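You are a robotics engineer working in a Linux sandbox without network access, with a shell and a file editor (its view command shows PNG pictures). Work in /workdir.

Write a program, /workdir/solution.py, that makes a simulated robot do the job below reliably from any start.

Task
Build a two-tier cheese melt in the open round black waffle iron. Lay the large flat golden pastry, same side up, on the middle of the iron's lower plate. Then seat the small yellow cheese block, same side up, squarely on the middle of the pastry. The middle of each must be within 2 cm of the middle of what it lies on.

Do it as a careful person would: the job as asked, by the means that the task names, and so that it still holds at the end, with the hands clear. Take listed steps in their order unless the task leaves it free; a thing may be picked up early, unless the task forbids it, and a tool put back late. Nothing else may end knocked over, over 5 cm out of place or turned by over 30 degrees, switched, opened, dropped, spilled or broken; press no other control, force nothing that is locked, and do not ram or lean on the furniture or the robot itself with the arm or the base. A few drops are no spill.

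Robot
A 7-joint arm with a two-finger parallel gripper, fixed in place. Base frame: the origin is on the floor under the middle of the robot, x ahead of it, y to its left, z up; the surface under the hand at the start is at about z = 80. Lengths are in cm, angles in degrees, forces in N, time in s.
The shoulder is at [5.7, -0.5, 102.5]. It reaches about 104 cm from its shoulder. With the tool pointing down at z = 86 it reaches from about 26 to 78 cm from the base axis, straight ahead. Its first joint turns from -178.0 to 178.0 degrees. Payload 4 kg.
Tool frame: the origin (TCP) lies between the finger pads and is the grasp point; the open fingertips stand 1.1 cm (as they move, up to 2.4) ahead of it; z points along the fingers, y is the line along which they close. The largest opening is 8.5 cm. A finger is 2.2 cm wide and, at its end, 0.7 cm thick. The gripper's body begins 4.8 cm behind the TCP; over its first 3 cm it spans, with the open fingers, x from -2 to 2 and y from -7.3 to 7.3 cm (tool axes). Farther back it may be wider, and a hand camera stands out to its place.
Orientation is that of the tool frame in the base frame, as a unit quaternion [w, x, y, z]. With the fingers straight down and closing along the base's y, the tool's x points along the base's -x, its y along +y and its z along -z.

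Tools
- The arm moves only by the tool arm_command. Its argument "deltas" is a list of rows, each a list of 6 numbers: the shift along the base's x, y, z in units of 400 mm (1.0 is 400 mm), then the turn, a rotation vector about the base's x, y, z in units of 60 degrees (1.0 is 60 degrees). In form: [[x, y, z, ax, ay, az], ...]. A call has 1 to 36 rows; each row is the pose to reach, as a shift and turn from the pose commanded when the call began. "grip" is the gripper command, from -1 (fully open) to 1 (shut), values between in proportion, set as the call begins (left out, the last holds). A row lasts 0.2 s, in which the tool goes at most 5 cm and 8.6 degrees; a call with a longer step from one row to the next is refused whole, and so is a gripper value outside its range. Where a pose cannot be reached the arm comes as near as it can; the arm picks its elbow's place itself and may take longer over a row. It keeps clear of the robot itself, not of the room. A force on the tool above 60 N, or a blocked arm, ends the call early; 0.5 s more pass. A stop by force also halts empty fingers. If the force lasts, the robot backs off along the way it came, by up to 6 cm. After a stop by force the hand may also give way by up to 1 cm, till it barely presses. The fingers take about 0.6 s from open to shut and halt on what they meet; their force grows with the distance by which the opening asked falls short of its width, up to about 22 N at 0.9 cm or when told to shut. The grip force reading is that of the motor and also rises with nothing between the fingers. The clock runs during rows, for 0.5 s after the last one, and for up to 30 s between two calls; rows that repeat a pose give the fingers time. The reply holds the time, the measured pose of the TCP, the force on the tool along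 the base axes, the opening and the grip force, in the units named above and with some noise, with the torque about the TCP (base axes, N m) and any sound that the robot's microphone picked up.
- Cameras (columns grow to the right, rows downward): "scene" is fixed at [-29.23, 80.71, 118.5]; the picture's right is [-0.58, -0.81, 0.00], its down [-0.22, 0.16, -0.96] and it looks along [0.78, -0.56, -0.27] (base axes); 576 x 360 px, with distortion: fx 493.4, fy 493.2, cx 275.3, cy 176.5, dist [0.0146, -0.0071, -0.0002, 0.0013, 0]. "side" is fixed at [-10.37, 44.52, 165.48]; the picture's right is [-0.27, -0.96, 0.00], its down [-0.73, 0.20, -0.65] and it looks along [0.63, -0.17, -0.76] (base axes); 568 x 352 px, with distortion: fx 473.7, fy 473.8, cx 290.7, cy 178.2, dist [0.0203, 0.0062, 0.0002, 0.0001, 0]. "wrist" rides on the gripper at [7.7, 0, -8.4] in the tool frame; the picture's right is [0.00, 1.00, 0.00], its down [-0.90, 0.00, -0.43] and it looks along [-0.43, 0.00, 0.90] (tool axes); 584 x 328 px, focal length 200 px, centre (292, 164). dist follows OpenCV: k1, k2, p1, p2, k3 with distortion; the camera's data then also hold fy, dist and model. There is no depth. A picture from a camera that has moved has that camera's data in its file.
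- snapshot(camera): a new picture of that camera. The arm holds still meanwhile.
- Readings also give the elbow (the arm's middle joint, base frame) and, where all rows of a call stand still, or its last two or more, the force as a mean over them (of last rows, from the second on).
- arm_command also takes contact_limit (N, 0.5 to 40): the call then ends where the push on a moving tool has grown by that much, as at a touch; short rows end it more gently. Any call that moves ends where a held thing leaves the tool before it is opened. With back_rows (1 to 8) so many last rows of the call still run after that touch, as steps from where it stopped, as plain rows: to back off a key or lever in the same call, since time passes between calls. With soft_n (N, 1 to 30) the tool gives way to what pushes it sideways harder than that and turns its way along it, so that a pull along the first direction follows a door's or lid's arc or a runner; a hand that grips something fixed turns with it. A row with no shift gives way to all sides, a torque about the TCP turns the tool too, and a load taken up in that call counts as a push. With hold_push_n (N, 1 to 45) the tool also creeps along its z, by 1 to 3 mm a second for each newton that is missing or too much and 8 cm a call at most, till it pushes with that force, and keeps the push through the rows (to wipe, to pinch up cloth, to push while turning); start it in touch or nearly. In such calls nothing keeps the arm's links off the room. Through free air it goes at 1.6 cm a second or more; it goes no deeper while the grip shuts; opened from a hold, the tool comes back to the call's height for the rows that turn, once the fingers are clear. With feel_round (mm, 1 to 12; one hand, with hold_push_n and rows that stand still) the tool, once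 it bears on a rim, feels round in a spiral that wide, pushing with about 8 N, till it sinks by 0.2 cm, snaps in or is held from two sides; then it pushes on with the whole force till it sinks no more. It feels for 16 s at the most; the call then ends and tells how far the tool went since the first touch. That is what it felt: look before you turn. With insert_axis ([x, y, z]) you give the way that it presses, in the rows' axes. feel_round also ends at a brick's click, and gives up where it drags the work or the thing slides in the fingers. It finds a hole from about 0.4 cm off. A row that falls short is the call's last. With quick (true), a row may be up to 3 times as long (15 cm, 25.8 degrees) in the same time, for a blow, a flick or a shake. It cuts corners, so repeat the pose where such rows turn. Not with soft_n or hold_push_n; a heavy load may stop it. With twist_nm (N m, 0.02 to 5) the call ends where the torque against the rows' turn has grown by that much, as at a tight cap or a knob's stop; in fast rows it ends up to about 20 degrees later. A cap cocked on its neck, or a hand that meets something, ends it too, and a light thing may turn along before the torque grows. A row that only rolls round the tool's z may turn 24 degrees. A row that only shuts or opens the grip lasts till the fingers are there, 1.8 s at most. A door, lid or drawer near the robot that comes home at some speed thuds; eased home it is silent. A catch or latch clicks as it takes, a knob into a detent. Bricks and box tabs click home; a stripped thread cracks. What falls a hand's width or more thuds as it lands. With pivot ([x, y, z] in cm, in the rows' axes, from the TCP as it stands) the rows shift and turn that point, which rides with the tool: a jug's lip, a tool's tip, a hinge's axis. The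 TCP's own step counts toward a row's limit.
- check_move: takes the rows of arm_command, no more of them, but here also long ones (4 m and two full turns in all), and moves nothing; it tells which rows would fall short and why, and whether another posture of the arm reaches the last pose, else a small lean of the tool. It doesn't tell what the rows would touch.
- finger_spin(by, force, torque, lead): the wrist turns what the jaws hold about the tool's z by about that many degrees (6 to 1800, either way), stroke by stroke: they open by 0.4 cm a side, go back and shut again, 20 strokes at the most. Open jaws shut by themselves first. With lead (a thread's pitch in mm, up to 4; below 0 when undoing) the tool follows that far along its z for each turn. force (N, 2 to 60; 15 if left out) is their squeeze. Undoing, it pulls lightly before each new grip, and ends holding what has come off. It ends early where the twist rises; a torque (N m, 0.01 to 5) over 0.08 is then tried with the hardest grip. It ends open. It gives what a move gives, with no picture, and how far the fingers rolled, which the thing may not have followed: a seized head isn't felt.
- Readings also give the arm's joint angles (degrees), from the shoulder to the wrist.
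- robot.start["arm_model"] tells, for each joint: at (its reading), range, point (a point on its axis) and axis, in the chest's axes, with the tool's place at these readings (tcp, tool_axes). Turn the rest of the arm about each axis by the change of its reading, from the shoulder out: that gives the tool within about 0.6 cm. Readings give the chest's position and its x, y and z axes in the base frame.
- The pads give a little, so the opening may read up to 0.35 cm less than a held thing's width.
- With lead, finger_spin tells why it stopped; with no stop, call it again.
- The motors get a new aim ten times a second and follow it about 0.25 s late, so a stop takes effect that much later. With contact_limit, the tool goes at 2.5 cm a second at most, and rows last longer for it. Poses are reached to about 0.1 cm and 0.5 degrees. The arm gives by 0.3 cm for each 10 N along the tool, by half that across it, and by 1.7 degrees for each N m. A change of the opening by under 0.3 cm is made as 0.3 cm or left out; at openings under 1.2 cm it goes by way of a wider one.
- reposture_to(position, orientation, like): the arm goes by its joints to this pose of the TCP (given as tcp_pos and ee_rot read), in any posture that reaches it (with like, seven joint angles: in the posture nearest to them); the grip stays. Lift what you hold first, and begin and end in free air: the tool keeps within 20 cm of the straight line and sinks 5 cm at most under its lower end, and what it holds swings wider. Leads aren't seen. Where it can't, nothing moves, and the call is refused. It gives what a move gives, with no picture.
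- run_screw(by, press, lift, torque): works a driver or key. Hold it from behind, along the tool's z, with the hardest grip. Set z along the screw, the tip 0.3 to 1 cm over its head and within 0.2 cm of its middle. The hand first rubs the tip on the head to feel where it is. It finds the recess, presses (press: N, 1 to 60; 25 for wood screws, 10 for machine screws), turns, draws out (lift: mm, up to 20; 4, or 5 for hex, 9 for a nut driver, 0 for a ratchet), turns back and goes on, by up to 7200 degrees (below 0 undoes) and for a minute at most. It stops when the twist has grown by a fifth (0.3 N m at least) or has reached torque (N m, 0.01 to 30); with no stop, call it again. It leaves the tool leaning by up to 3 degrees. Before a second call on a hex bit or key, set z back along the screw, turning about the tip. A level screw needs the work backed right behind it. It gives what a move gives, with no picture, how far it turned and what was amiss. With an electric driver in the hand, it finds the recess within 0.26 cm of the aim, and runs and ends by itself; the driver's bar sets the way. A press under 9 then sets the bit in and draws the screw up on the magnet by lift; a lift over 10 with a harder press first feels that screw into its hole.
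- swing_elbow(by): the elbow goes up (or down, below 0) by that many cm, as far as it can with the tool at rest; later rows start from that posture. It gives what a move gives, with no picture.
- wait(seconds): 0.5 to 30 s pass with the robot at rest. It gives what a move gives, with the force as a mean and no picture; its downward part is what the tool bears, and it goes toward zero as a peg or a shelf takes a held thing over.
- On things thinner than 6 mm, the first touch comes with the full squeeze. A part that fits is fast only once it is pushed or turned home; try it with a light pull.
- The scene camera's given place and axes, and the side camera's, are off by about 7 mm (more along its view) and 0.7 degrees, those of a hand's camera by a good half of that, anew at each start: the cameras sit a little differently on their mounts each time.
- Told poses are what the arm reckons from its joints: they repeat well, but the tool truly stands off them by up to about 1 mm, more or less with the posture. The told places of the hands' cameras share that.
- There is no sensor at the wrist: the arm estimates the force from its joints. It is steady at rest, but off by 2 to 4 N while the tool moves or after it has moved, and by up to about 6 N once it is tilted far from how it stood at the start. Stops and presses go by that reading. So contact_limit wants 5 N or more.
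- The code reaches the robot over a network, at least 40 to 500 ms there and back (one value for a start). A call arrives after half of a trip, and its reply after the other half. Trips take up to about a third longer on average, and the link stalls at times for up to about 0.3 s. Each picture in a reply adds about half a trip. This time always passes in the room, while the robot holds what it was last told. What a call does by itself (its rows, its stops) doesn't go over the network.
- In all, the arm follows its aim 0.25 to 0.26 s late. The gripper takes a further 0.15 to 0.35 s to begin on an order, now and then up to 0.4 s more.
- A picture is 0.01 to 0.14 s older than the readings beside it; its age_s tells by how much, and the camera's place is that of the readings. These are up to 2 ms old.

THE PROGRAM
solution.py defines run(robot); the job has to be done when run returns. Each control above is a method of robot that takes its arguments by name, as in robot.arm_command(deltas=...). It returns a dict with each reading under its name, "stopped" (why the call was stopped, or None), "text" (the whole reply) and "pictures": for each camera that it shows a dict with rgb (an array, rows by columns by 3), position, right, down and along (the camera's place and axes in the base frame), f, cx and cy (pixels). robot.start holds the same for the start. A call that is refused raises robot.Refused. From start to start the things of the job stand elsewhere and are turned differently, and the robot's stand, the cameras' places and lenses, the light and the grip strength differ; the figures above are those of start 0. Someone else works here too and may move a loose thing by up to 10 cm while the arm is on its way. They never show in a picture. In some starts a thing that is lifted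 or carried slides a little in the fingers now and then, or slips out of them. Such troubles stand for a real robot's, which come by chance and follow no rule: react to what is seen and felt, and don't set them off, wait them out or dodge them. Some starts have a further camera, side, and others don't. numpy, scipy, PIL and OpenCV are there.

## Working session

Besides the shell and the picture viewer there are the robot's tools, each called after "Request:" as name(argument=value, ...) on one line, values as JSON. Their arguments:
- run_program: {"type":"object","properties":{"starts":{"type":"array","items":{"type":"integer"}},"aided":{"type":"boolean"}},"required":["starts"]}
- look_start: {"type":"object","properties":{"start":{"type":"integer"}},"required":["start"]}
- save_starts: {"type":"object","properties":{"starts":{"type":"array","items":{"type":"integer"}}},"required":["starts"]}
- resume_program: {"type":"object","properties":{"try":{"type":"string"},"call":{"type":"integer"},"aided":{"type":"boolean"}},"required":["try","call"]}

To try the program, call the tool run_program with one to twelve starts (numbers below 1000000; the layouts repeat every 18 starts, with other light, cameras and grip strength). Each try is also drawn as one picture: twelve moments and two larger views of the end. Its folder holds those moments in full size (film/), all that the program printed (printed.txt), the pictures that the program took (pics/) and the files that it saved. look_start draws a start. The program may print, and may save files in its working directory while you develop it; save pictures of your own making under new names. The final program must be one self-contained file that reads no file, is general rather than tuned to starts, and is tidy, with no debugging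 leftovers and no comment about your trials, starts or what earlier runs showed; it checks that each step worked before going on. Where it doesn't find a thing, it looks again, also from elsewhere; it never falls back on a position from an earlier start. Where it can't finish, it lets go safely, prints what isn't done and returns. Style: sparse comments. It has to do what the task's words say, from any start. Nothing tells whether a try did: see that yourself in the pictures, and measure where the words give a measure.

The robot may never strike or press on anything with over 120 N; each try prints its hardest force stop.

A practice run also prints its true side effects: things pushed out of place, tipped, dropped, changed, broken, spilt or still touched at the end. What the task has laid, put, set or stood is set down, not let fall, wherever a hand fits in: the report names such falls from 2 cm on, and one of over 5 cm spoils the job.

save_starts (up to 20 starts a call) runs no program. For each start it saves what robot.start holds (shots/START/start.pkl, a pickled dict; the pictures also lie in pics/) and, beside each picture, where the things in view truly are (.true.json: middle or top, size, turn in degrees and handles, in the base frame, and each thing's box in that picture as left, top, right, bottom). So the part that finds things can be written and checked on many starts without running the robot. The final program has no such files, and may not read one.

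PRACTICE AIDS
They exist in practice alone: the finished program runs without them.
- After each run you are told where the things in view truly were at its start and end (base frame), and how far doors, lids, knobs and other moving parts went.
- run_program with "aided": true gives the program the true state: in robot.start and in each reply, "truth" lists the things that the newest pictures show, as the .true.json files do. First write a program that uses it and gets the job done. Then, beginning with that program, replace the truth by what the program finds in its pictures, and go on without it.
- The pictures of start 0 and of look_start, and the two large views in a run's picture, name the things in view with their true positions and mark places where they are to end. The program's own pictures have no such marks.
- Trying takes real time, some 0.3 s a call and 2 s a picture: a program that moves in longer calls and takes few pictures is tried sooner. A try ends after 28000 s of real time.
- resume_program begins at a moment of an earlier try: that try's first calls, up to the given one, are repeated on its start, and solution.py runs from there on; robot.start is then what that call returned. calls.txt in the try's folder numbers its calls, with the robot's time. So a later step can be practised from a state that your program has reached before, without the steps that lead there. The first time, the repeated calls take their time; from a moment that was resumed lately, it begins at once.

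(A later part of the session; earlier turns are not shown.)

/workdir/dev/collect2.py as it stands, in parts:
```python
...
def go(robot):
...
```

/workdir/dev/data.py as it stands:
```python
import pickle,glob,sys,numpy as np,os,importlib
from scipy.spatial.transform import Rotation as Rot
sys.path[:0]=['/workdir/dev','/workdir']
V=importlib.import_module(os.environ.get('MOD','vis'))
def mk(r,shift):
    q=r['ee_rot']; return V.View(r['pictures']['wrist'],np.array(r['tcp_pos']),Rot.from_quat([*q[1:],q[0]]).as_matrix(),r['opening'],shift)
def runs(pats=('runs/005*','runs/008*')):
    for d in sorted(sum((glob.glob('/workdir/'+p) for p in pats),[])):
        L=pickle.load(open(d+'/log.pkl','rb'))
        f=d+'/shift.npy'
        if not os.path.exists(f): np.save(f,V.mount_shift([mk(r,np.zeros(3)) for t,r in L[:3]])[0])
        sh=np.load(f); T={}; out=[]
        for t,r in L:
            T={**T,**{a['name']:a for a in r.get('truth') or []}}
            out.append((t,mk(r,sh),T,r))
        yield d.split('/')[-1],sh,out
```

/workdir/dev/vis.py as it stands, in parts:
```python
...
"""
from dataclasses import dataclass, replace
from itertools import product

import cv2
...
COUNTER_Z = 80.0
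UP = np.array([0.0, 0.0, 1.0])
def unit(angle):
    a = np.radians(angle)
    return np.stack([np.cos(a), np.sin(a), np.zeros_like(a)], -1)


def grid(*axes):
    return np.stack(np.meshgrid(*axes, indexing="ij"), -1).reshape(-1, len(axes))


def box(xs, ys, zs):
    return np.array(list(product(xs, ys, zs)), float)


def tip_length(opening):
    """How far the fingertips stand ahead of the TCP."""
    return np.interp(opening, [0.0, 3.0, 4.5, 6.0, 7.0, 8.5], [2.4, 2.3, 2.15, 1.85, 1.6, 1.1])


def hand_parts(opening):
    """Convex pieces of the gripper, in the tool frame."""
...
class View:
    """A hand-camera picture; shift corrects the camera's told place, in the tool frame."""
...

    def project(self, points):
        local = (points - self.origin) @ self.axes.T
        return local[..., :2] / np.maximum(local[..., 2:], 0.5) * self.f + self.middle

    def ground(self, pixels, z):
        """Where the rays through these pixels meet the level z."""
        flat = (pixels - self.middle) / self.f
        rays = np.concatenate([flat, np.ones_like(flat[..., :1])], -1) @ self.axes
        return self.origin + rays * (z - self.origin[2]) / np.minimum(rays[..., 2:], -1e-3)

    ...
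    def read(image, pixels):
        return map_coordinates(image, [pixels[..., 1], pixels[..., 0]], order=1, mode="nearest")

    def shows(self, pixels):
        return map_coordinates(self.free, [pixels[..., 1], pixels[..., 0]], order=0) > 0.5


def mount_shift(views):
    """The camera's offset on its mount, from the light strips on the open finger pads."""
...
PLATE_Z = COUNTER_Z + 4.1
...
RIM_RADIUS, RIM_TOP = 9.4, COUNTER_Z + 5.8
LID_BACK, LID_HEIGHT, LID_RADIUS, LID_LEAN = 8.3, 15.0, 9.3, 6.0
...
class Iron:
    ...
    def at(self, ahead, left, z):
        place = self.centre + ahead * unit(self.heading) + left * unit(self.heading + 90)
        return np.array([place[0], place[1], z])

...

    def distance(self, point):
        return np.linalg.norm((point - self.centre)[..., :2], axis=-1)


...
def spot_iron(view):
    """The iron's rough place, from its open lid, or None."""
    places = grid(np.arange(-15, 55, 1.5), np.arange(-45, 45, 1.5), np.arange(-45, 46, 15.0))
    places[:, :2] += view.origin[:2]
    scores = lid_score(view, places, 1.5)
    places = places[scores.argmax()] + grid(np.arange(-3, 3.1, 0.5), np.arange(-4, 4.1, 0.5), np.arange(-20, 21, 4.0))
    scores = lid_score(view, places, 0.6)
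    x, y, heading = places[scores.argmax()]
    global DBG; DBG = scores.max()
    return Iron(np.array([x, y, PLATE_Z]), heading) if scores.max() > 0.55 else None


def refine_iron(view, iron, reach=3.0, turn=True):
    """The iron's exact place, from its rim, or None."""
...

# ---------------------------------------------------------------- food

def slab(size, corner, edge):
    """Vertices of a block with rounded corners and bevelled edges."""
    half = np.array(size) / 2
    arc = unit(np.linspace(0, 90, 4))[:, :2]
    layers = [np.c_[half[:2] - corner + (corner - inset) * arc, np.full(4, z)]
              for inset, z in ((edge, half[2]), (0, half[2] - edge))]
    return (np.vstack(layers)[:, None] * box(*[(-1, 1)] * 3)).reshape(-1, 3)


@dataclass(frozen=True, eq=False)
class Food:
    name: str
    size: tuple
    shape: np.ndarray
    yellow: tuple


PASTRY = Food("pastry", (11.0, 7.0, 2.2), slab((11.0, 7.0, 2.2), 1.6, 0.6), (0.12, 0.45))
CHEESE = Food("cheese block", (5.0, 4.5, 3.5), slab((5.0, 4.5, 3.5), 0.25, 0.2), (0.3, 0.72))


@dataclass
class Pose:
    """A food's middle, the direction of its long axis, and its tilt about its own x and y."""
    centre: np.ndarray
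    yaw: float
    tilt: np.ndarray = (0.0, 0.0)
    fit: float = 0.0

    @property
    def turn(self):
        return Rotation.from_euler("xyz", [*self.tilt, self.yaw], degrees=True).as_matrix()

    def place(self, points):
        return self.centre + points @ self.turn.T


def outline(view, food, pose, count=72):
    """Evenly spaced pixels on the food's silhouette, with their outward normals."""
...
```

```bash
cd /workdir; python3 - <<'E'
s=open('dev/vis.py').read()
head=s[:s.index('# ---------------------------------------------------------------- food')]
head=head.replace("    global DBG; DBG = scores.max()\n","").replace("from dataclasses import dataclass, replace","from dataclasses import dataclass")
head=head.replace('''def grid(*axes):''','''def wrap(angle, period=360):
    return (angle + period / 2) % period - period / 2


def apart(a, b):
    """Horizontal distance."""
    return np.linalg.norm((a - b)[..., :2], axis=-1)


def grid(*axes):''')
head=head.replace('''    def distance(self, point):
        return np.linalg.norm((point - self.centre)[..., :2], axis=-1)
''','''    def left(self, point):
        return (point - self.centre) @ unit(self.heading + 90)
''')
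head=head.replace('''def box(xs, ys, zs):
    return np.array(list(product(xs, ys, zs)), float)


''','').replace("from itertools import product\n","").replace("box(","grid(")
head=head.replace("def tip_length(opening):","# ---------------------------------------------------------------- hand camera\n\ndef tip_length(opening):")
head=head.replace('''    def project(self, points):''','''    def hide(self, points):
        """Ignore what lies behind the convex body with these corners."""
        cv2.fillConvexPoly(self.free, cv2.convexHull(self.project(points).astype(np.int32)), 0)
        self.free = cv2.erode(self.free, np.ones((3, 3), np.uint8))

    def project(self, points):''')
body='''# ---------------------------------------------------------------- food

def slab(size, corner, edge):
    """Vertices of a block with rounded corners and bevelled edges."""
    half = np.array(size) / 2
    arc = unit(np.linspace(0, 90, 4))[:, :2]
    layers = [np.c_[half[:2] - corner + (corner - inset) * arc, np.full(4, z)]
              for inset, z in ((edge, half[2]), (0, half[2] - edge))]
    return (np.vstack(layers)[:, None] * grid(*[(-1, 1)] * 3)).reshape(-1, 3)


@dataclass(frozen=True, eq=False)
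class Food:
    name: str
    size: tuple
    shape: np.ndarray
    yellow: tuple     # range of its yellowness
    symmetry: float   # turn between the ways to grip it
    opening: float    # jaws round it
    squeezes: tuple   # openings asked in turn, till the grip is firm
    held_width: float
    tip_gap: float    # fingertips over its underside


PASTRY = Food("pastry", (11.0, 7.0, 2.2), slab((11.0, 7.0, 2.2), 1.6, 0.6), (0.12, 0.42),
              180, 8.5, (6.5, 6.19, 5.88, 5.57, 5.26, 4.95), 5.7, 0.15)
CHEESE = Food("cheese block", (5.0, 4.5, 3.5), slab((5.0, 4.5, 3.5), 0.25, 0.2), (0.22, 0.62),
              90, 7.0, (4.6, 4.1, 3.79), 4.5, 0.6)

# How far a fit may stray from its guess: x, y, z, then turns about the food's own axes.
FLAT = np.array([5.0, 5.0, 0.01, 0.1, 0.1, 45.0])
ASKEW = np.array([5.0, 5.0, 3.0, 20.0, 20.0, 45.0])
IN_HAND = np.array([0.5, 0.5, 0.4, 6.0, 6.0, 3.0])


@dataclass
class Pose:
    centre: np.ndarray
    turn: np.ndarray
    fit: float = 0.0

    @classmethod
    def flat(cls, centre, yaw):
        return cls(np.array(centre, float), Rotation.from_euler("z", yaw, degrees=True).as_matrix())

    @property
    def yaw(self):
        return np.degrees(np.arctan2(self.turn[1, 0], self.turn[0, 0]))

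    def place(self, points):
        return self.centre + points @ self.turn.T

    def local(self, points):
        return (points - self.centre) @ self.turn


def outline(view, food, pose, count=72):
    """Evenly spaced pixels on the food's silhouette, with their outward normals."""
    corners = cv2.convexHull(view.project(pose.place(food.shape)).astype(np.float32))[:, 0].astype(float)
    sides = np.roll(corners, -1, 0) - corners
    lengths = np.linalg.norm(sides, axis=1) + 1e-9
    ends = np.cumsum(lengths)
    marks = (np.arange(count) + 0.5) / count * ends[-1]
    k = np.searchsorted(ends, marks)
    along = sides[k] / lengths[k, None]
    return corners[k] + along * (marks - ends[k] + lengths[k])[:, None], along[:, ::-1] * (1, -1)


def edges_near(view, food, pose, reach):
    """The steepest fall in yellowness within reach of each visible silhouette point."""
    pixels, normals = outline(view, food, pose)
    span = 1.5 + reach * view.f / np.linalg.norm(pose.centre - view.origin)
    offsets = np.arange(-span, span, 0.25)
    probes = pixels[:, None] + offsets[:, None] * normals[:, None]
    across = 1.5 * normals[:, None]
    fall = view.read(view.yellow, probes - across) - view.read(view.yellow, probes + across)
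    best = (fall * view.shows(probes) * (1 - 0.5 * (offsets / span) ** 2)).argmax(1)
    rows = np.arange(len(pixels))
    shown = view.shows(pixels) & view.shows(pixels + 3 * normals)
    found = shown & (fall[rows, best] > 0.03) & (best > 0) & (best < len(offsets) - 1)
    return probes[rows, best][found], normals[found], shown.mean()


def fit_food(view, food, guess, slack=FLAT, reaches=(1.5, 1.0, 0.5, 0.25), least=0.55):
    """Fit the food's silhouette. The result's fit, 0 to 1, is the share of it that lies on edges."""
    def posed(v):
        step = v[:6] * slack
        return Pose(guess.centre + step[:3], guess.turn @ Rotation.from_rotvec(step[3:], degrees=True).as_matrix())

    def misses(v):
        bloom = 0.5 + 0.5 * v[6]
        return (normals @ view.project(posed(v).place(food.shape)).T).max(1) + bloom - (normals * pixels).sum(1)

    def cost(v):
        miss = misses(v)
        return np.r_[0.5 * miss / (1 + (miss / (1 + 3 * reach)) ** 2) ** 0.25, v]

    v = np.zeros(7)
    for reach in reaches:
        pixels, normals, shown = edges_near(view, food, posed(v), reach)
        v = least_squares(cost, v, max_nfev=12).x
    pose = posed(v)
    allowed = 0.8 + 0.15 * view.f / np.linalg.norm(pose.centre - view.origin)
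    if has_colour(view, food, pose):
        pose.fit = np.exp(-0.5 * (misses(v) / allowed) ** 2).sum() / 72 / max(shown, least)
    return pose


def has_colour(view, food, pose):
    pixels, _ = outline(view, food, pose)
    middle = pixels.mean(0)
    inside = np.vstack([middle + k * (pixels - middle) for k in (0.3, 0.6, 0.8)])
    inside = inside[view.shows(inside)]
    if len(inside) < 20:
        return False
    low, median = np.percentile(view.read(view.yellow, inside), (15, 50))
    return food.yellow[0] < median < food.yellow[1] and low > 0.4 * median


def yellow_patches(view):
    """Outlines of the yellow regions, whole and split into their paler and deeper parts."""
    def cleaned(mask):
        return cv2.morphologyEx(mask.astype(np.uint8), cv2.MORPH_OPEN, np.ones((5, 5), np.uint8))

    count, labels = cv2.connectedComponents(cleaned((view.yellow > 0.12) & (view.yellow < 0.7) & (view.free > 0)))
    for label in range(1, count):
        region = labels == label
        pale, deep = np.percentile(view.yellow[region], (35, 92))
        deeper = view.yellow > (pale + deep) / 2
        for mask in (region, region & (view.yellow > 0.6 * deep), region & deeper, region & ~deeper):
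            for contour in cv2.findContours(cleaned(mask), cv2.RETR_EXTERNAL, cv2.CHAIN_APPROX_SIMPLE)[0]:
                yield contour[:, 0].astype(float)


def spot_food(view, food, supports, guess=None):
    """Fits of the food to the picture, best first; supports lists (height, covers(point)) from the top down."""
    guesses = [] if guess is None else [guess]
    for pixels in yellow_patches(view):
        for level, covers in supports:
            z = level + food.size[2] / 2
            middle, (a, b), angle = cv2.minAreaRect(view.ground(pixels, z)[:, :2].astype(np.float32))
            centre = np.array([*middle, z])
            if covers(centre):
                is_new = all(np.linalg.norm(centre - g.centre) > 0.7 for g in guesses)
                if is_new and 0.45 < a * b / (food.size[0] * food.size[1]) < 4:
                    guesses.append(Pose.flat(centre, angle if a > b else angle + 90))
                break
    turns = (0, 90, 45, 135) if food.symmetry == 90 else (0, 30, -30)
    starts = [Pose.flat(g.centre, g.yaw + turn) for g in guesses for turn in turns]
    poses = [fit_food(view, food, start) for start in starts]
    if max((p.fit for p in poses), default=0) < GOOD_FIT:
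        for start in starts:
            pose = fit_food(view, food, start, ASKEW)
            rise = pose.centre[2] - start.centre[2]
            if 0.3 < rise < 4.5 and pose.fit > GOOD_FIT:
                pose.fit -= 0.08
                poses.append(pose)
    return sorted((p for p in poses if p.fit > FAIR_FIT), key=lambda p: -p.fit)


# ---------------------------------------------------------------- arm

SHOULDER, WRIST_LENGTH, REACH = np.array([6.0, 0.0, 102.5]), 31.0, (30.0, 72.4)
MAX_OPENING = 8.5


def azimuth(point):
    return np.degrees(np.arctan2(point[1] - SHOULDER[1], point[0] - SHOULDER[0]))


@dataclass
class Stance:
    """A tool pose with level jaws. At yaw 0 the camera is on the robot's side; lean tips it over the fingers."""
    tcp: np.ndarray
    yaw: float
    lean: float = 0.0

    @property
    def tool(self):
        return Rotation.from_euler("yz", [180 + self.lean, self.yaw], degrees=True).as_matrix()

    def back(self, distance):
        return self.to(self.tcp - distance * self.tool[:, 2])

    def to(self, tcp):
        return Stance(np.array(tcp, float), self.yaw, self.lean)

    def at_height(self, z):
        return self.to([*self.tcp[:2], z])

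    def in_reach(self):
        wrist = self.back(WRIST_LENGTH).tcp
        return REACH[0] < np.linalg.norm(wrist - SHOULDER) < REACH[1]


class Arm:
    def __init__(self, robot):
        self.robot = robot
        self.yaw = 0.0
        self.shift = np.zeros(3)
        self.note(robot.start)

    def note(self, reply):
        self.reply = reply
        self.tcp = np.array(reply["tcp_pos"], float)
        self.tool = Rotation.from_quat(np.roll(reply["ee_rot"], -1)).as_matrix()
        self.yaw += wrap(np.degrees(np.arctan2(-self.tool[0, 1], self.tool[1, 1])) - self.yaw)
        self.opening, self.grip_force = reply["opening"], reply["grasp_force"]

    @property
    def stance(self):
        along = self.tool[:, 2]
        return Stance(self.tcp, self.yaw, np.degrees(np.arctan2(-along @ unit(self.yaw), -along[2])))

    def move(self, *stances, step=4.0, **options):
        """Go through the stances in straight lines; tell whether the last was reached."""
        path = [self.stance]
        for goal in stances:
            start = path[-1]
            angles = np.array([goal.yaw - start.yaw, goal.lean - start.lean])
            count = int(max(np.linalg.norm(goal.tcp - start.tcp) / step, np.linalg.norm(angles) / 7)) + 1
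            path += [Stance(start.tcp + k * (goal.tcp - start.tcp), start.yaw + k * angles[0], start.lean + k * angles[1])
                     for k in np.arange(1, count + 1) / count]
        for first in range(1, len(path), 24):
            part = path[first:first + 24]
            rows = [[*(s.tcp - self.tcp) / 40, *Rotation.from_matrix(s.tool @ self.tool.T).as_rotvec(degrees=True) / 60]
                    for s in part]
            self.note(self.robot.arm_command(deltas=np.array(rows).tolist(), **options))
            error = Rotation.from_matrix(part[-1].tool @ self.tool.T).magnitude()
            if self.reply["stopped"] or np.linalg.norm(part[-1].tcp - self.tcp) > 0.6 or np.degrees(error) > 3:
                return False
        return True

    def grip(self, opening):
        self.note(self.robot.arm_command(deltas=[[0.0] * 6] * 3, grip=1 - 2 * opening / MAX_OPENING))

    def rest(self):
        self.note(self.robot.wait(seconds=0.5))

    def view_of(self, reply):
        return View(reply["pictures"]["wrist"], self.tcp, self.tool, self.opening, self.shift)

    def look(self):
        return self.view_of(self.robot.snapshot(camera="wrist"))


# ---------------------------------------------------------------- choosing a grasp

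LOOK_BACK = 11.0
HAND_BULK = np.vstack([grid((6.0, 9.7), (-2.0, 2.0), (-7.0, -10.5)),
                       grid((-4.5, 0.0, 4.5), (-3.0, 3.0), (-11.0, -16.0, -21.0, -26.0))])


def grasp_stance(food, pose, yaw, lean):
    tilt = np.radians(lean)
    tip_drop = tip_length(food.held_width) * np.cos(tilt) + 1.1 * np.sin(tilt)
    return Stance(pose.centre, yaw, lean).back((tip_drop + food.tip_gap - food.size[2] / 2) / np.cos(tilt))


def clutter(view, food, pose, grasp):
    """Share of sharp edges, other than the food's own, where the fingers come down."""
    sides = food.opening / 2 + np.arange(-0.3, 2.3, 0.2)
    zone = grid(np.arange(-1.6, 1.7, 0.4), np.r_[-sides, sides], (0.0,))
    pixels = view.project(grasp.tcp + zone @ grasp.tool.T)
    own = outline(view, food, pose)[0].astype(np.float32)
    other = np.array([cv2.pointPolygonTest(own, tuple(p), True) < -4 for p in pixels]) & view.shows(pixels)
    slope = np.hypot(*np.gradient(cv2.GaussianBlur(view.grey, (0, 0), 0.8)))
    return (other & (view.read(slope, pixels) > 0.06)).mean()


def crowding(food, grasp, iron):
    """A cost for coming near the iron's lid and rim, or the things that may stand beside it."""
    points = grasp.tcp + np.vstack([*hand_parts(food.opening), HAND_BULK]) @ grasp.tool.T
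    ahead, aside, z = iron.ahead(points), np.abs(iron.left(points)), points[:, 2]
    lid_face = LID_BACK - (z - COUNTER_Z - LID_HEIGHT) * np.tan(np.radians(LID_LEAN))
    into_lid = (ahead - lid_face + 1.0)[(aside < LID_RADIUS) & (z < COUNTER_Z + 28)]
    on_rim = (np.abs(apart(points, iron.centre) - 8.7) < 1.0) & (z < RIM_TOP)
    beside = (ahead + 13)[(aside > 9.0) & (aside < 32) & (z < COUNTER_Z + 17)]
    return 4 * into_lid.max(initial=0) + 3 * on_rim.any() + 0.3 * beside.max(initial=0)


def choose_grasp(view, food, pose, iron, now):
    """The reachable grasp with the most room, upright where that will do, or None."""
    options = []
    bearing = azimuth(pose.centre)
    for turn in np.arange(0, 360, food.symmetry):
        yaw = bearing - 180 + wrap(pose.yaw + turn - bearing + 180)
        for lean in (0, 30, 38, 46, 54):
            grasp = grasp_stance(food, pose, yaw, lean)
            if all(s.in_reach() for s in (grasp, grasp.back(LOOK_BACK), grasp.to(grasp.tcp + CARRY_LIFT * UP))):
                wrist_strain = max(0, yaw - bearing + 8, bearing - 270 - yaw)
                cost = (lean / 15 + wrist_strain / 3 + abs(yaw - now.yaw) / 150 + 0.5 * (turn % 180 != 0)
                        + 25 * clutter(view, food, pose, grasp) + crowding(food, grasp, iron))
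                options.append((cost, grasp))
    return min(options, key=lambda option: option[0])[1] if options else None


# ---------------------------------------------------------------- the job

GOOD_FIT, FAIR_FIT = 0.75, 0.6
LANE = -22.0          # the way along the counter, this far in front of the plate's middle
CARRY_LIFT = 5.3      # clears the loose blocks on the counter
FIRM_GRIP = 4.5       # one more squeeze than this stays below what dents the pastry
PASTRY_TOP = 2.1
TOLERANCE = 1.2
SURVEY_Z = 116.0
SURVEY_POINTS = ((33, 35), (42, 20), (28, 50), (44, 38), (22, 30), (42, -2), (36, -24))


class Unfinished(Exception):
    pass


class Job:
    def __init__(self, robot):
        self.arm = Arm(robot)
        self.view = self.arm.view_of(robot.start)
        self.iron = None
        self.poses = {PASTRY: None, CHEESE: None}
        self.placed = {PASTRY: False, CHEESE: False}
        self.held = None       # the food in the fingers
        self.hold = None       # its pose in the tool frame
        self.taken_at = None
        self.squeezes = []

    # Looking

    def look(self):
        self.view = self.arm.look()
        return self.view

    def calibrate(self):
        views = [self.view]
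        if self.arm.opening < MAX_OPENING - 0.15:
            self.arm.grip(MAX_OPENING)
            views = []
        for _ in self.survey(calibrating=True):
            views.append(self.view)
            shift, score = mount_shift(views)
            if score > 0.6:
                self.arm.shift = shift
                self.view.origin = self.view.origin + self.view.tool @ shift
                return
        raise Unfinished("the hand camera does not show the fingers")

    def survey(self, calibrating=False):
        """The newest view, then views from high over one part of the counter after another."""
        if not calibrating:
            yield self.view
        for x, y in SURVEY_POINTS:
            point = np.array([x, y, SURVEY_Z])
            goal = Stance(point, min(0, azimuth(point) - 15))
            if self.iron is None:
                self.arm.move(self.arm.stance.at_height(max(self.arm.tcp[2], SURVEY_Z - 3)), goal)
            else:
                self.travel(goal)
            yield self.look()

    def find_iron(self):
        for view in self.survey():
            rough = spot_iron(view)
            if rough is None:
                continue
            over = Stance(rough.at(-11, 0, SURVEY_Z - 9), rough.heading)
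            if self.iron is None:
                self.arm.move(over.to(rough.at(-16, 0, SURVEY_Z - 3)), over)
            else:
                self.iron = rough
                self.travel(over)
            exact = refine_iron(self.look(), spot_iron(self.view) or rough)
            if exact is not None:
                self.iron = exact
                return
        raise Unfinished("the waffle iron was not found")

    def supports(self, food):
        levels = [(PLATE_Z, lambda p: self.iron is not None and apart(p, self.iron.centre) < 7.0),
                  (COUNTER_Z, lambda p: apart(p, SHOULDER) < 100 and p[0] > 12)]
        pastry = self.poses[PASTRY]
        if food is CHEESE and pastry is not None:
            top = pastry.centre[2] - PASTRY.size[2] / 2 + PASTRY_TOP
            levels.insert(0, (top, lambda p: (np.abs(pastry.local(p)[:2]) < np.array(PASTRY.size[:2]) / 2).all()))
        return levels

    def spot(self, food, shunned=()):
        """The food's pose in the newest view, or None."""
        for pose in spot_food(self.view, food, self.supports(food), self.poses[food]):
            if all(apart(pose.centre, place) > 3 for place in shunned):
                self.poses[food] = pose
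                return pose
        return None

    def find(self, food, shunned):
        for _ in self.survey():
            if self.spot(food, shunned):
                return
        shunned.clear()
        if not self.spot(food):
            raise Unfinished(f"the {food.name} was not found")

    def inspect(self):
        """Look into the iron and judge both tiers."""
        for _ in range(2):
            self.travel(Stance(self.iron.at(-2, 0, PLATE_Z + 16), self.iron.heading))
            iron = refine_iron(self.look(), self.iron, turn=False)
            if iron is not None:
                self.iron = iron
                break
            self.find_iron()
        self.placed = {PASTRY: False, CHEESE: False}
        pastry = self.spot(PASTRY)
        if pastry and self.lies_on(PASTRY, pastry, self.iron.centre):
            self.placed[PASTRY] = True
            cheese = self.spot(CHEESE)
            top = np.array([*pastry.centre[:2], PLATE_Z + PASTRY_TOP])
            self.placed[CHEESE] = bool(cheese and self.lies_on(CHEESE, cheese, top)
                                       and abs(wrap(cheese.yaw - pastry.yaw, 90)) < 14)

    @staticmethod
    def lies_on(food, pose, middle):
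        return apart(pose.centre, middle) < TOLERANCE and abs(pose.centre[2] - food.size[2] / 2 - middle[2]) < 1.0

    # Moving

    def route(self, goal, z):
        """Stances at height z that lead to goal without passing near the back of the counter."""
        now, iron = self.arm.stance, self.iron
        if apart(now.tcp, goal.tcp) < 11 and abs(now.yaw - goal.yaw) < 40 and abs(iron.left(now.tcp) - iron.left(goal.tcp)) < 5:
            return []
        return [s.to(iron.at(LANE, iron.left(s.tcp), z)) for s in (now, goal) if iron.ahead(s.tcp) > LANE]

    def travel(self, goal):
        """Take the empty hand to goal."""
        now = self.arm.stance
        floor = (PLATE_Z + 13 if apart(now.tcp, self.iron.centre) < 14 else COUNTER_Z + 11)
        rise = [now.back((floor - now.tcp[2]) / np.cos(np.radians(now.lean)))] if now.tcp[2] < floor - 1 else []
        lane = self.route(goal, float(np.clip(goal.tcp[2], COUNTER_Z + 14, COUNTER_Z + 20)))
        return self.arm.move(*rise, *lane, goal)

    # Picking up

    def approach(self, food):
        """Bring the open fingers round the food, looking again on the way down; False if it isn't there."""
        arm = self.arm
        grasp = None
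        for _ in range(3):
            choice = choose_grasp(self.view, food, self.poses[food], self.iron, arm.stance)
            if choice is None:
                raise Unfinished(f"the {food.name} is out of reach")
            if grasp and apart(choice.tcp, grasp.tcp) < 2.5 and abs(choice.yaw - grasp.yaw) < 20 and choice.lean == grasp.lean:
                break
            grasp = choice
            self.travel(grasp.back(LOOK_BACK))
            self.look()
            if not self.spot(food):
                return None
        arm.grip(food.opening)
        for back, step, drift in ((5.0, 2.0, 1.5), (0.0, 0.5, 0.8)):
            pose = self.poses[food]
            grasp = grasp_stance(food, pose, grasp.yaw + wrap(pose.yaw - grasp.yaw, food.symmetry), grasp.lean)
            if back:
                arm.move(grasp.back(back), step=step)
            else:
                arm.move(grasp.back(4.0), grasp, step=step, contact_limit=6)
                if arm.tcp[2] > grasp.tcp[2] + 0.25:
                    arm.move(grasp, step=0.2, contact_limit=6)
            self.look()
            if not self.spot(food) or apart(self.poses[food].centre, pose.centre) > drift:
                return False
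        return np.linalg.norm(arm.tcp - grasp.tcp) < 0.8

    def squeeze(self):
        """Close by steps till the grip is firm; tell whether anything is held."""
        arm = self.arm
        while self.squeezes:
            arm.grip(self.squeezes.pop(0))
            if arm.grip_force > FIRM_GRIP:
                arm.rest()
            if arm.grip_force > FIRM_GRIP:
                break
        return arm.grip_force > 2.0

    def pick_up(self, food):
        shunned = []
        if self.poses[food] is None:
            self.find(food, shunned)
        for _ in range(8):
            expected = self.poses[food].centre
            ready = self.approach(food)
            if ready:
                self.squeezes = list(food.squeezes)
                if self.squeeze():
                    pose, grasp = self.poses[food], self.arm.stance
                    self.held, self.taken_at = food, grasp
                    yaw = grasp.yaw + 90 * round((pose.yaw - grasp.yaw) / 90)
                    self.hold = Pose((pose.centre - grasp.tcp) @ grasp.tool * (1, 0, 1), grasp.tool.T @ Pose.flat(pose.centre, yaw).turn)
                    return
                self.arm.grip(food.opening)
            if ready is None:
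                shunned.append(expected)
                self.find(food, shunned)
        raise Unfinished(f"the {food.name} could not be gripped")

    # Carrying and setting down

    def still_held(self):
        arm = self.arm
        for _ in range(2):
            if arm.grip_force > FIRM_GRIP - 1:
                return True
            arm.rest()
        if arm.grip_force > 0.9 and (arm.grip_force > FIRM_GRIP - 1 or self.squeeze()):
            return True
        self.held = None
        return False

    def carry(self, *stances, step=3.0):
        """Move with the held food; False once it is lost."""
        for goal in stances:
            for _ in range(3):
                arrived = self.arm.move(goal, step=step)
                if not self.still_held():
                    return False
                if arrived:
                    break
            else:
                raise Unfinished(f"the way with the {self.held.name} is blocked or out of reach")
        return True

    def held_pose(self):
        """Where the newest view shows the held food; it may have slid in the fingers."""
        arm = self.arm
        guess = Pose(arm.tcp + arm.tool @ self.hold.centre, arm.tool @ self.hold.turn)
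        pose = fit_food(self.view, self.held, guess, IN_HAND, (1.0, 0.6, 0.3), least=0.35)
        return pose if pose.fit > FAIR_FIT else guess

    def target(self, food, hanging):
        """The middle and direction of what the held food is to lie on, from the newest view, or None."""
        self.view.hide(hanging.place(food.shape))
        iron = refine_iron(self.view, self.iron, turn=False)
        if iron is None:
            return None
        self.iron = iron
        if food is PASTRY:
            return iron.centre, iron.heading
        pastry = fit_food(self.view, PASTRY, self.poses[PASTRY], least=0.25)
        if pastry.fit < FAIR_FIT or apart(pastry.centre, iron.centre) > TOLERANCE + 0.4:
            return None
        if apart(pastry.centre, self.poses[PASTRY].centre) > 0.5:
            self.poses[PASTRY] = pastry
        return self.goal(food)

    def goal(self, food):
        if food is PASTRY:
            return self.iron.centre, self.iron.heading
        pastry = self.poses[PASTRY]
        return np.array([*pastry.centre[:2], PLATE_Z + PASTRY_TOP]), self.iron.heading + wrap(pastry.yaw - self.iron.heading, 90)

    def seat(self, middle, heading, offset):
        """The stance that rests the held food on middle. A leaning hand leans away from the lid."""
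        lean = round(self.taken_at.lean)
        stance = Stance(middle, heading - 180, lean) if lean > 10 else Stance(middle, heading)
        tcp = middle - stance.tool @ offset
        tcp[2] = middle[2] + self.held.size[2] / 2 - (stance.tool @ self.hold.centre)[2] + 0.05
        return stance.to(tcp)

    def lower(self, seat):
        """Ease the held food down till it rests, and let go."""
        arm, food = self.arm, self.held
        arm.move(seat.at_height(arm.tcp[2]), step=1.0)
        for rise, step in ((1.3, 0.5), (1.3, 0.25), (0.0, 0.15)):
            if arm.tcp[2] > seat.tcp[2] + rise + 0.15:
                arm.move(seat.at_height(seat.tcp[2] + rise), step=step, contact_limit=5)
        if arm.tcp[2] > seat.tcp[2] + 0.9:
            arm.move(seat, step=0.15, contact_limit=5)
        arm.grip(food.opening)
        self.held = None

    def put_back(self):
        spot = self.taken_at
        z = max(self.arm.tcp[2], spot.tcp[2] + 2)
        if self.carry(self.arm.stance.at_height(z), *self.route(spot, z), spot.at_height(z)):
            self.lower(spot)

    def deliver(self, food):
        """Carry the held food into the iron and set it down; False if it is lost on the way."""
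        arm, iron = self.arm, self.iron
        seat = self.seat(*self.goal(food), self.hold.centre)
        clear_z = seat.tcp[2] + (3.4 if food is PASTRY else 2.3)
        start = arm.stance
        if not self.carry(start.at_height(start.tcp[2] + 1.5), step=0.75):
            return False
        if apart(start.tcp, iron.centre) < 13:
            path = [start.at_height(max(clear_z, arm.tcp[2]))]
        else:
            z = start.tcp[2] + CARRY_LIFT
            gate = seat.to(iron.at(LANE + 1, 0, z))
            path = [start.at_height(z), *self.route(gate.to(iron.at(LANE, 0, z)), z), gate, gate.to(iron.at(LANE + 3, 0, clear_z))]
        if not self.carry(*path):
            return False
        for short in (5.0, 0.0):
            if short and len(path) == 1:
                continue
            if not self.carry(seat.to(seat.tcp - short * unit(iron.heading)).at_height(clear_z), step=2.5):
                return False
            self.look()
            hanging = self.held_pose()
            target = self.target(food, hanging)
            if target is not None:
                seat = self.seat(*target, (hanging.centre - arm.tcp) @ arm.tool)
        if target is None:
            self.put_back()
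            return True
        if not self.still_held():
            return False
        self.lower(seat)
        self.poses[food] = Pose.flat(target[0] + food.size[2] / 2 * UP, target[1])
        return True

    def transfer(self, food):
        for _ in range(10):
            self.pick_up(food)
            if self.deliver(food):
                return
            print(f"The {food.name} slipped out of the fingers; picking it up again.")
            self.arm.grip(MAX_OPENING)
            self.withdraw()
            self.look()
            self.find(food, [])
        raise Unfinished(f"the {food.name} keeps slipping out of the fingers")

    def withdraw(self):
        now = self.arm.stance
        self.arm.move(now.back(max(0.0, min(LOOK_BACK, SURVEY_Z - 14 - now.tcp[2]))), step=2.0)

    def build(self):
        self.calibrate()
        for food in (PASTRY, CHEESE):
            self.spot(food)
        self.find_iron()
        for _ in range(7):
            food = next((f for f in (PASTRY, CHEESE) if not self.placed[f]), None)
            if food is None:
                return
            self.transfer(food)
            self.withdraw()
            self.inspect()
        if not all(self.placed.values()):
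            raise Unfinished("the tiers would not stay centred")

    def stand_clear(self):
        if self.held is not None:
            try:
                self.put_back()
            except Unfinished:
                self.lower(self.arm.stance.at_height(self.taken_at.tcp[2]))
        self.arm.grip(MAX_OPENING)
        if self.iron is not None:
            self.travel(Stance(self.iron.at(-12, 0, SURVEY_Z - 10), self.iron.heading))


def run(robot):
    job = Job(robot)
    try:
        job.build()
    except (Unfinished, robot.Refused) as reason:
        print(f"Stopped: {reason}.")
    try:
        job.stand_clear()
    except robot.Refused as reason:
        print(f"Could not stand clear: {reason}.")
    for food, done in job.placed.items():
        print(f"The {food.name} is {'in place' if done else 'NOT in place'}.")
'''
open('dev/main.py','w').write(head+body)
E
cat > dev/wrap.py <<'E'


# ---- development wrapper
import pickle as _pk, traceback as _tb
_run = run
def _log(*a): print(*a, file=open('log.txt', 'a'))
class _Spy:
    def __init__(s, r): s._r = r; s.start = r.start; s.Refused = r.Refused; s.L = [('start', r.start)]; s.last = r.start
    def __getattr__(s, n):
        def f(**k):
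            r = getattr(s._r, n)(**k)
            who = [x.name for x in _tb.extract_stack()[:-1] if x.name not in ('look', 'move', 'f')][-1]
            if n == 'snapshot': s.L.append((who, {**s.last, **r})); _log('  pic', len(s.L) - 1, who)
            else:
                s.last = {a: b for a, b in r.items() if a != 'pictures'}
                _log(who, r['time'], r['tcp_pos'], 'F', r['contact_force'], 'o', r['opening'], r['grasp_force'], 'j7', r['joint angles'][6], (r['stopped'] or '')[:60], 'REACH' if 'out of reach' in r['text'] else '')
            return r
        return f
def _trace(o, name, fmt):
    g = o[name] if isinstance(o, dict) else getattr(o, name)
    def h(*a, **k):
        r = g(*a, **k); _log('   ', name, fmt(r, a)); return r
    o.__setitem__(name, h) if isinstance(o, dict) else setattr(o, name, h)
_p = lambda p: p and f'{p.centre.round(2)} yaw {p.yaw:.1f} tilt {np.degrees(np.arccos(min(1, p.turn[2, 2]))):.0f} fit {p.fit:.2f}'
_trace(Job, 'spot', lambda r, a: f'{a[1].name} {_p(r)}')
_trace(Job, 'held_pose', lambda r, a: _p(r))
_trace(Job, 'target', lambda r, a: r)
_trace(globals(), 'refine_iron', lambda r, a: r)
_trace(globals(), 'choose_grasp', lambda r, a: r)
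_trace(globals(), 'mount_shift', lambda r, a: r)
def run(robot):
    np.set_printoptions(precision=2, suppress=True)
    s = _Spy(robot)
    try: _run(s)
    finally: _pk.dump(s.L, open('log.pkl', 'wb'))
E
cat > dev/ev_food.py <<'E'
from data import *
import time,collections
N={'cheese pastry':V.PASTRY,'yellow cheese block':V.CHEESE}
R=collections.defaultdict(list); FP=[]
for name,sh,L in runs():
    for t,v,T,r in L:
        P=np.array(T['waffle iron plate']['top'])
        for n,f in N.items():
            k=f.name[0]; tr=T[n]; c=np.array(tr['centre']); t0=time.time()
            if t in(k+'in',): hold=V.Pose((c-v.tcp)@v.tool,v.tool.T@V.Pose.flat(c,tr['yaw']).turn); globals()['hold'+k]=hold
            if t in(k+'front',k+'over'):
                h=globals()['hold'+k]; g=V.Pose(v.tcp+v.tool@h.centre+[.4,0,.3],v.tool@h.turn)
                p=V.fit_food(v,f,g,V.IN_HAND,(1,.6,.3),least=.35)
                if c[2]>84: R[k,t].append([*(p.centre-c),np.degrees(np.arccos(min(1,p.turn[2,2])))-tr['tilt'],p.fit,0])
                if t=='cover':
                    v.hide(p.place(f.shape)); tp=T['cheese pastry']; q=V.fit_food(v,V.PASTRY,V.Pose.flat(np.array(tp['centre'])+[.5,.5,0],tp['yaw']+3),least=.25)
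                    R['p','under'].append([*(q.centre-tp['centre']),V.wrap(q.yaw-tp['yaw'],180),q.fit,0])
                continue
            if t not in('survey','iron',k+'look',k+'near',k+'in',k+'placed','cplaced'): continue
            pc=np.array(T['cheese pastry']['centre'])
            sup=[(84.1,lambda q:V.apart(q,P)<7),(80,lambda q:V.apart(q,V.SHOULDER)<100 and q[0]>12)]
            if k=='c': sup.insert(0,(pc[2]+1,lambda q:V.apart(q,pc)<3.5))
            ps=V.spot_food(v,f,sup)
            FP+=[(round(q.fit,2),name,t,k,q.centre.round(1)) for q in ps if V.apart(q.centre,c)>2][:1]
            if not ps:
                if t!='iron': print(name,t,k,'NONE')
                continue
            p=ps[0]; e=v.tool.T@(p.centre-c); dy=(p.yaw-tr['yaw']+90)%180-90
            if np.linalg.norm(e)>.7 or 7<abs(dy)<83: print(name,t,k,e.round(1),round(dy),round(p.fit,2))
            if np.linalg.norm(e)<1: R[k,t].append([*e,(dy+45)%90-45,p.fit,abs(dy)>45])
np.set_printoptions(suppress=True,precision=2,linewidth=200)
for k,a in R.items():
    a=np.array(a); print(k,len(a),'mean',a.mean(0),'sd',a.std(0)[:4],'minfit',a.min(0)[4].round(2))
print(sorted(FP,key=lambda a:-a[0])[:8])
E
cd dev; time MOD=main python3 ev_food.py
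```

```text
005_start10 iron p [ 0.2 -0.8  0. ] -2 0.95
005_start12 iron p [-0.  -1.5 -0. ] 1 0.83
005_start12 iron c [-9.9 27.7 -3.1] -59 0.8
008_start12 iron p [-0.  -1.5 -0. ] 1 0.83
008_start12 iron c [-9.9 27.7 -3.1] -59 0.8
008_start13 survey p [ 0.3 -0.8  0. ] 0 0.96
008_start13 iron c [-0.4 -0.6 -0.1] -5 0.68
008_start16 cplaced c [-0.2 -0.2 -0.1] 80 0.92
008_start2 cplaced p NONE
008_start2 cplaced p NONE
008_start2 cplaced p NONE
008_start2 cplaced c [-0.4  0.  -0.1] -7 0.84
008_start7 cplaced p NONE
008_start7 cplaced c [-1.  -0.1 -0.1] 89 0.91
('p', 'survey') 12 mean [ 0.14 -0.06 -0.   -0.78  0.97  0.  ] sd [0.2  0.41 0.   1.32] minfit 0.95
('c', 'survey') 12 mean [-0.04 -0.04 -0.05  1.07  0.97  0.08] sd [0.14 0.26 0.   2.3 ] minfit 0.87
('p', 'iron') 6 mean [ 0.09 -0.22  0.    0.62  0.94  0.  ] sd [0.15 0.28 0.   1.51] minfit 0.92
('c', 'iron') 5 mean [-0.06 -0.09 -0.05 -0.6   0.86  0.2 ] sd [0.25 0.27 0.   2.78] minfit 0.68
('p', 'plook') 13 mean [-0.05 -0.06 -0.02  0.79  0.93  0.  ] sd [0.1  0.09 0.05 0.49] minfit 0.88
('p', 'pnear') 13 mean [-0.03 -0.05 -0.    0.36  0.9   0.  ] sd [0.08 0.08 0.03 0.35] minfit 0.85
('p', 'pin') 13 mean [-0.02 -0.04 -0.    0.38  0.81  0.  ] sd [0.14 0.07 0.08 0.56] minfit 0.66
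('p', 'pfront') 10 mean [ 0.19 -0.06 -1.06  9.64  0.71  0.  ] sd [0.35 0.29 0.41 7.7 ] minfit 0.53
('p', 'pover') 10 mean [ 0.23 -0.05 -1.2   8.25  0.72  0.  ] sd [0.24 0.23 0.24 8.27] minfit 0.53
('p', 'pplaced') 11 mean [-0.03  0.   -0.02  0.42  0.91  0.  ] sd [0.08 0.08 0.04 1.31] minfit 0.68
('c', 'clook') 14 mean [-0.1  -0.02 -0.05  0.15  0.96  0.29] sd [0.21 0.1  0.   1.61] minfit 0.88
('c', 'cnear') 14 mean [-0.07 -0.01 -0.05 -0.78  0.95  0.  ] sd [0.1  0.08 0.   0.98] minfit 0.87
('c', 'cin') 14 mean [-0.03 -0.02 -0.05  0.08  0.96  0.  ] sd [0.09 0.08 0.   0.86] minfit 0.91
('c', 'cfront') 10 mean [ 0.11  0.   -0.04  1.25  0.97  0.  ] sd [0.07 0.05 0.06 0.85] minfit 0.94
('c', 'cover') 10 mean [ 0.06 -0.01  0.05  4.69  0.92  0.  ] sd [0.09 0.09 0.14 2.65] minfit 0.87
('p', 'under') 10 mean [ 0.05  0.04 -0.    2.78  0.9   0.  ] sd [0.05 0.09 0.   0.88] minfit 0.74
('p', 'cplaced') 10 mean [ 0.04 -0.03  0.    0.27  0.93  0.  ] sd [0.07 0.11 0.   0.97] minfit 0.91
('c', 'cplaced') 13 mean [-0.23 -0.05 -0.05 -2.48  0.9   0.54] sd [0.11 0.13 0.   3.63] minfit 0.81
[(np.float64(0.92), '005_start4', 'plook', 'p', array([37. , 16.8, 81.1])), (np.float64(0.83), '005_start0', 'clook', 'c', array([55.6, 26.4, 85.9])), (np.float64(0.8), '005_start12', 'iron', 'c', array([45.5, 69.4, 85. ])), (np.float64(0.8), '008_start12', 'iron', 'c', array([45.5, 69.4, 85. ])), (np.float64(0.77), '005_start4', 'pplaced', 'p', array([37.4, 16.8, 81.1])), (np.float64(0.75), '008_start13', 'clook', 'c', array([56. , 27.3, 85.9])), (np.float64(0.74), '008_start16', 'survey', 'c', array([41.7, 48. , 83.9])), (np.float64(0.73), '005_start10', 'survey', 'c', array([49.9, 61.1, 83.9]))]
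real	0m58.826s
user	0m56.961s
sys	0m1.088s
```

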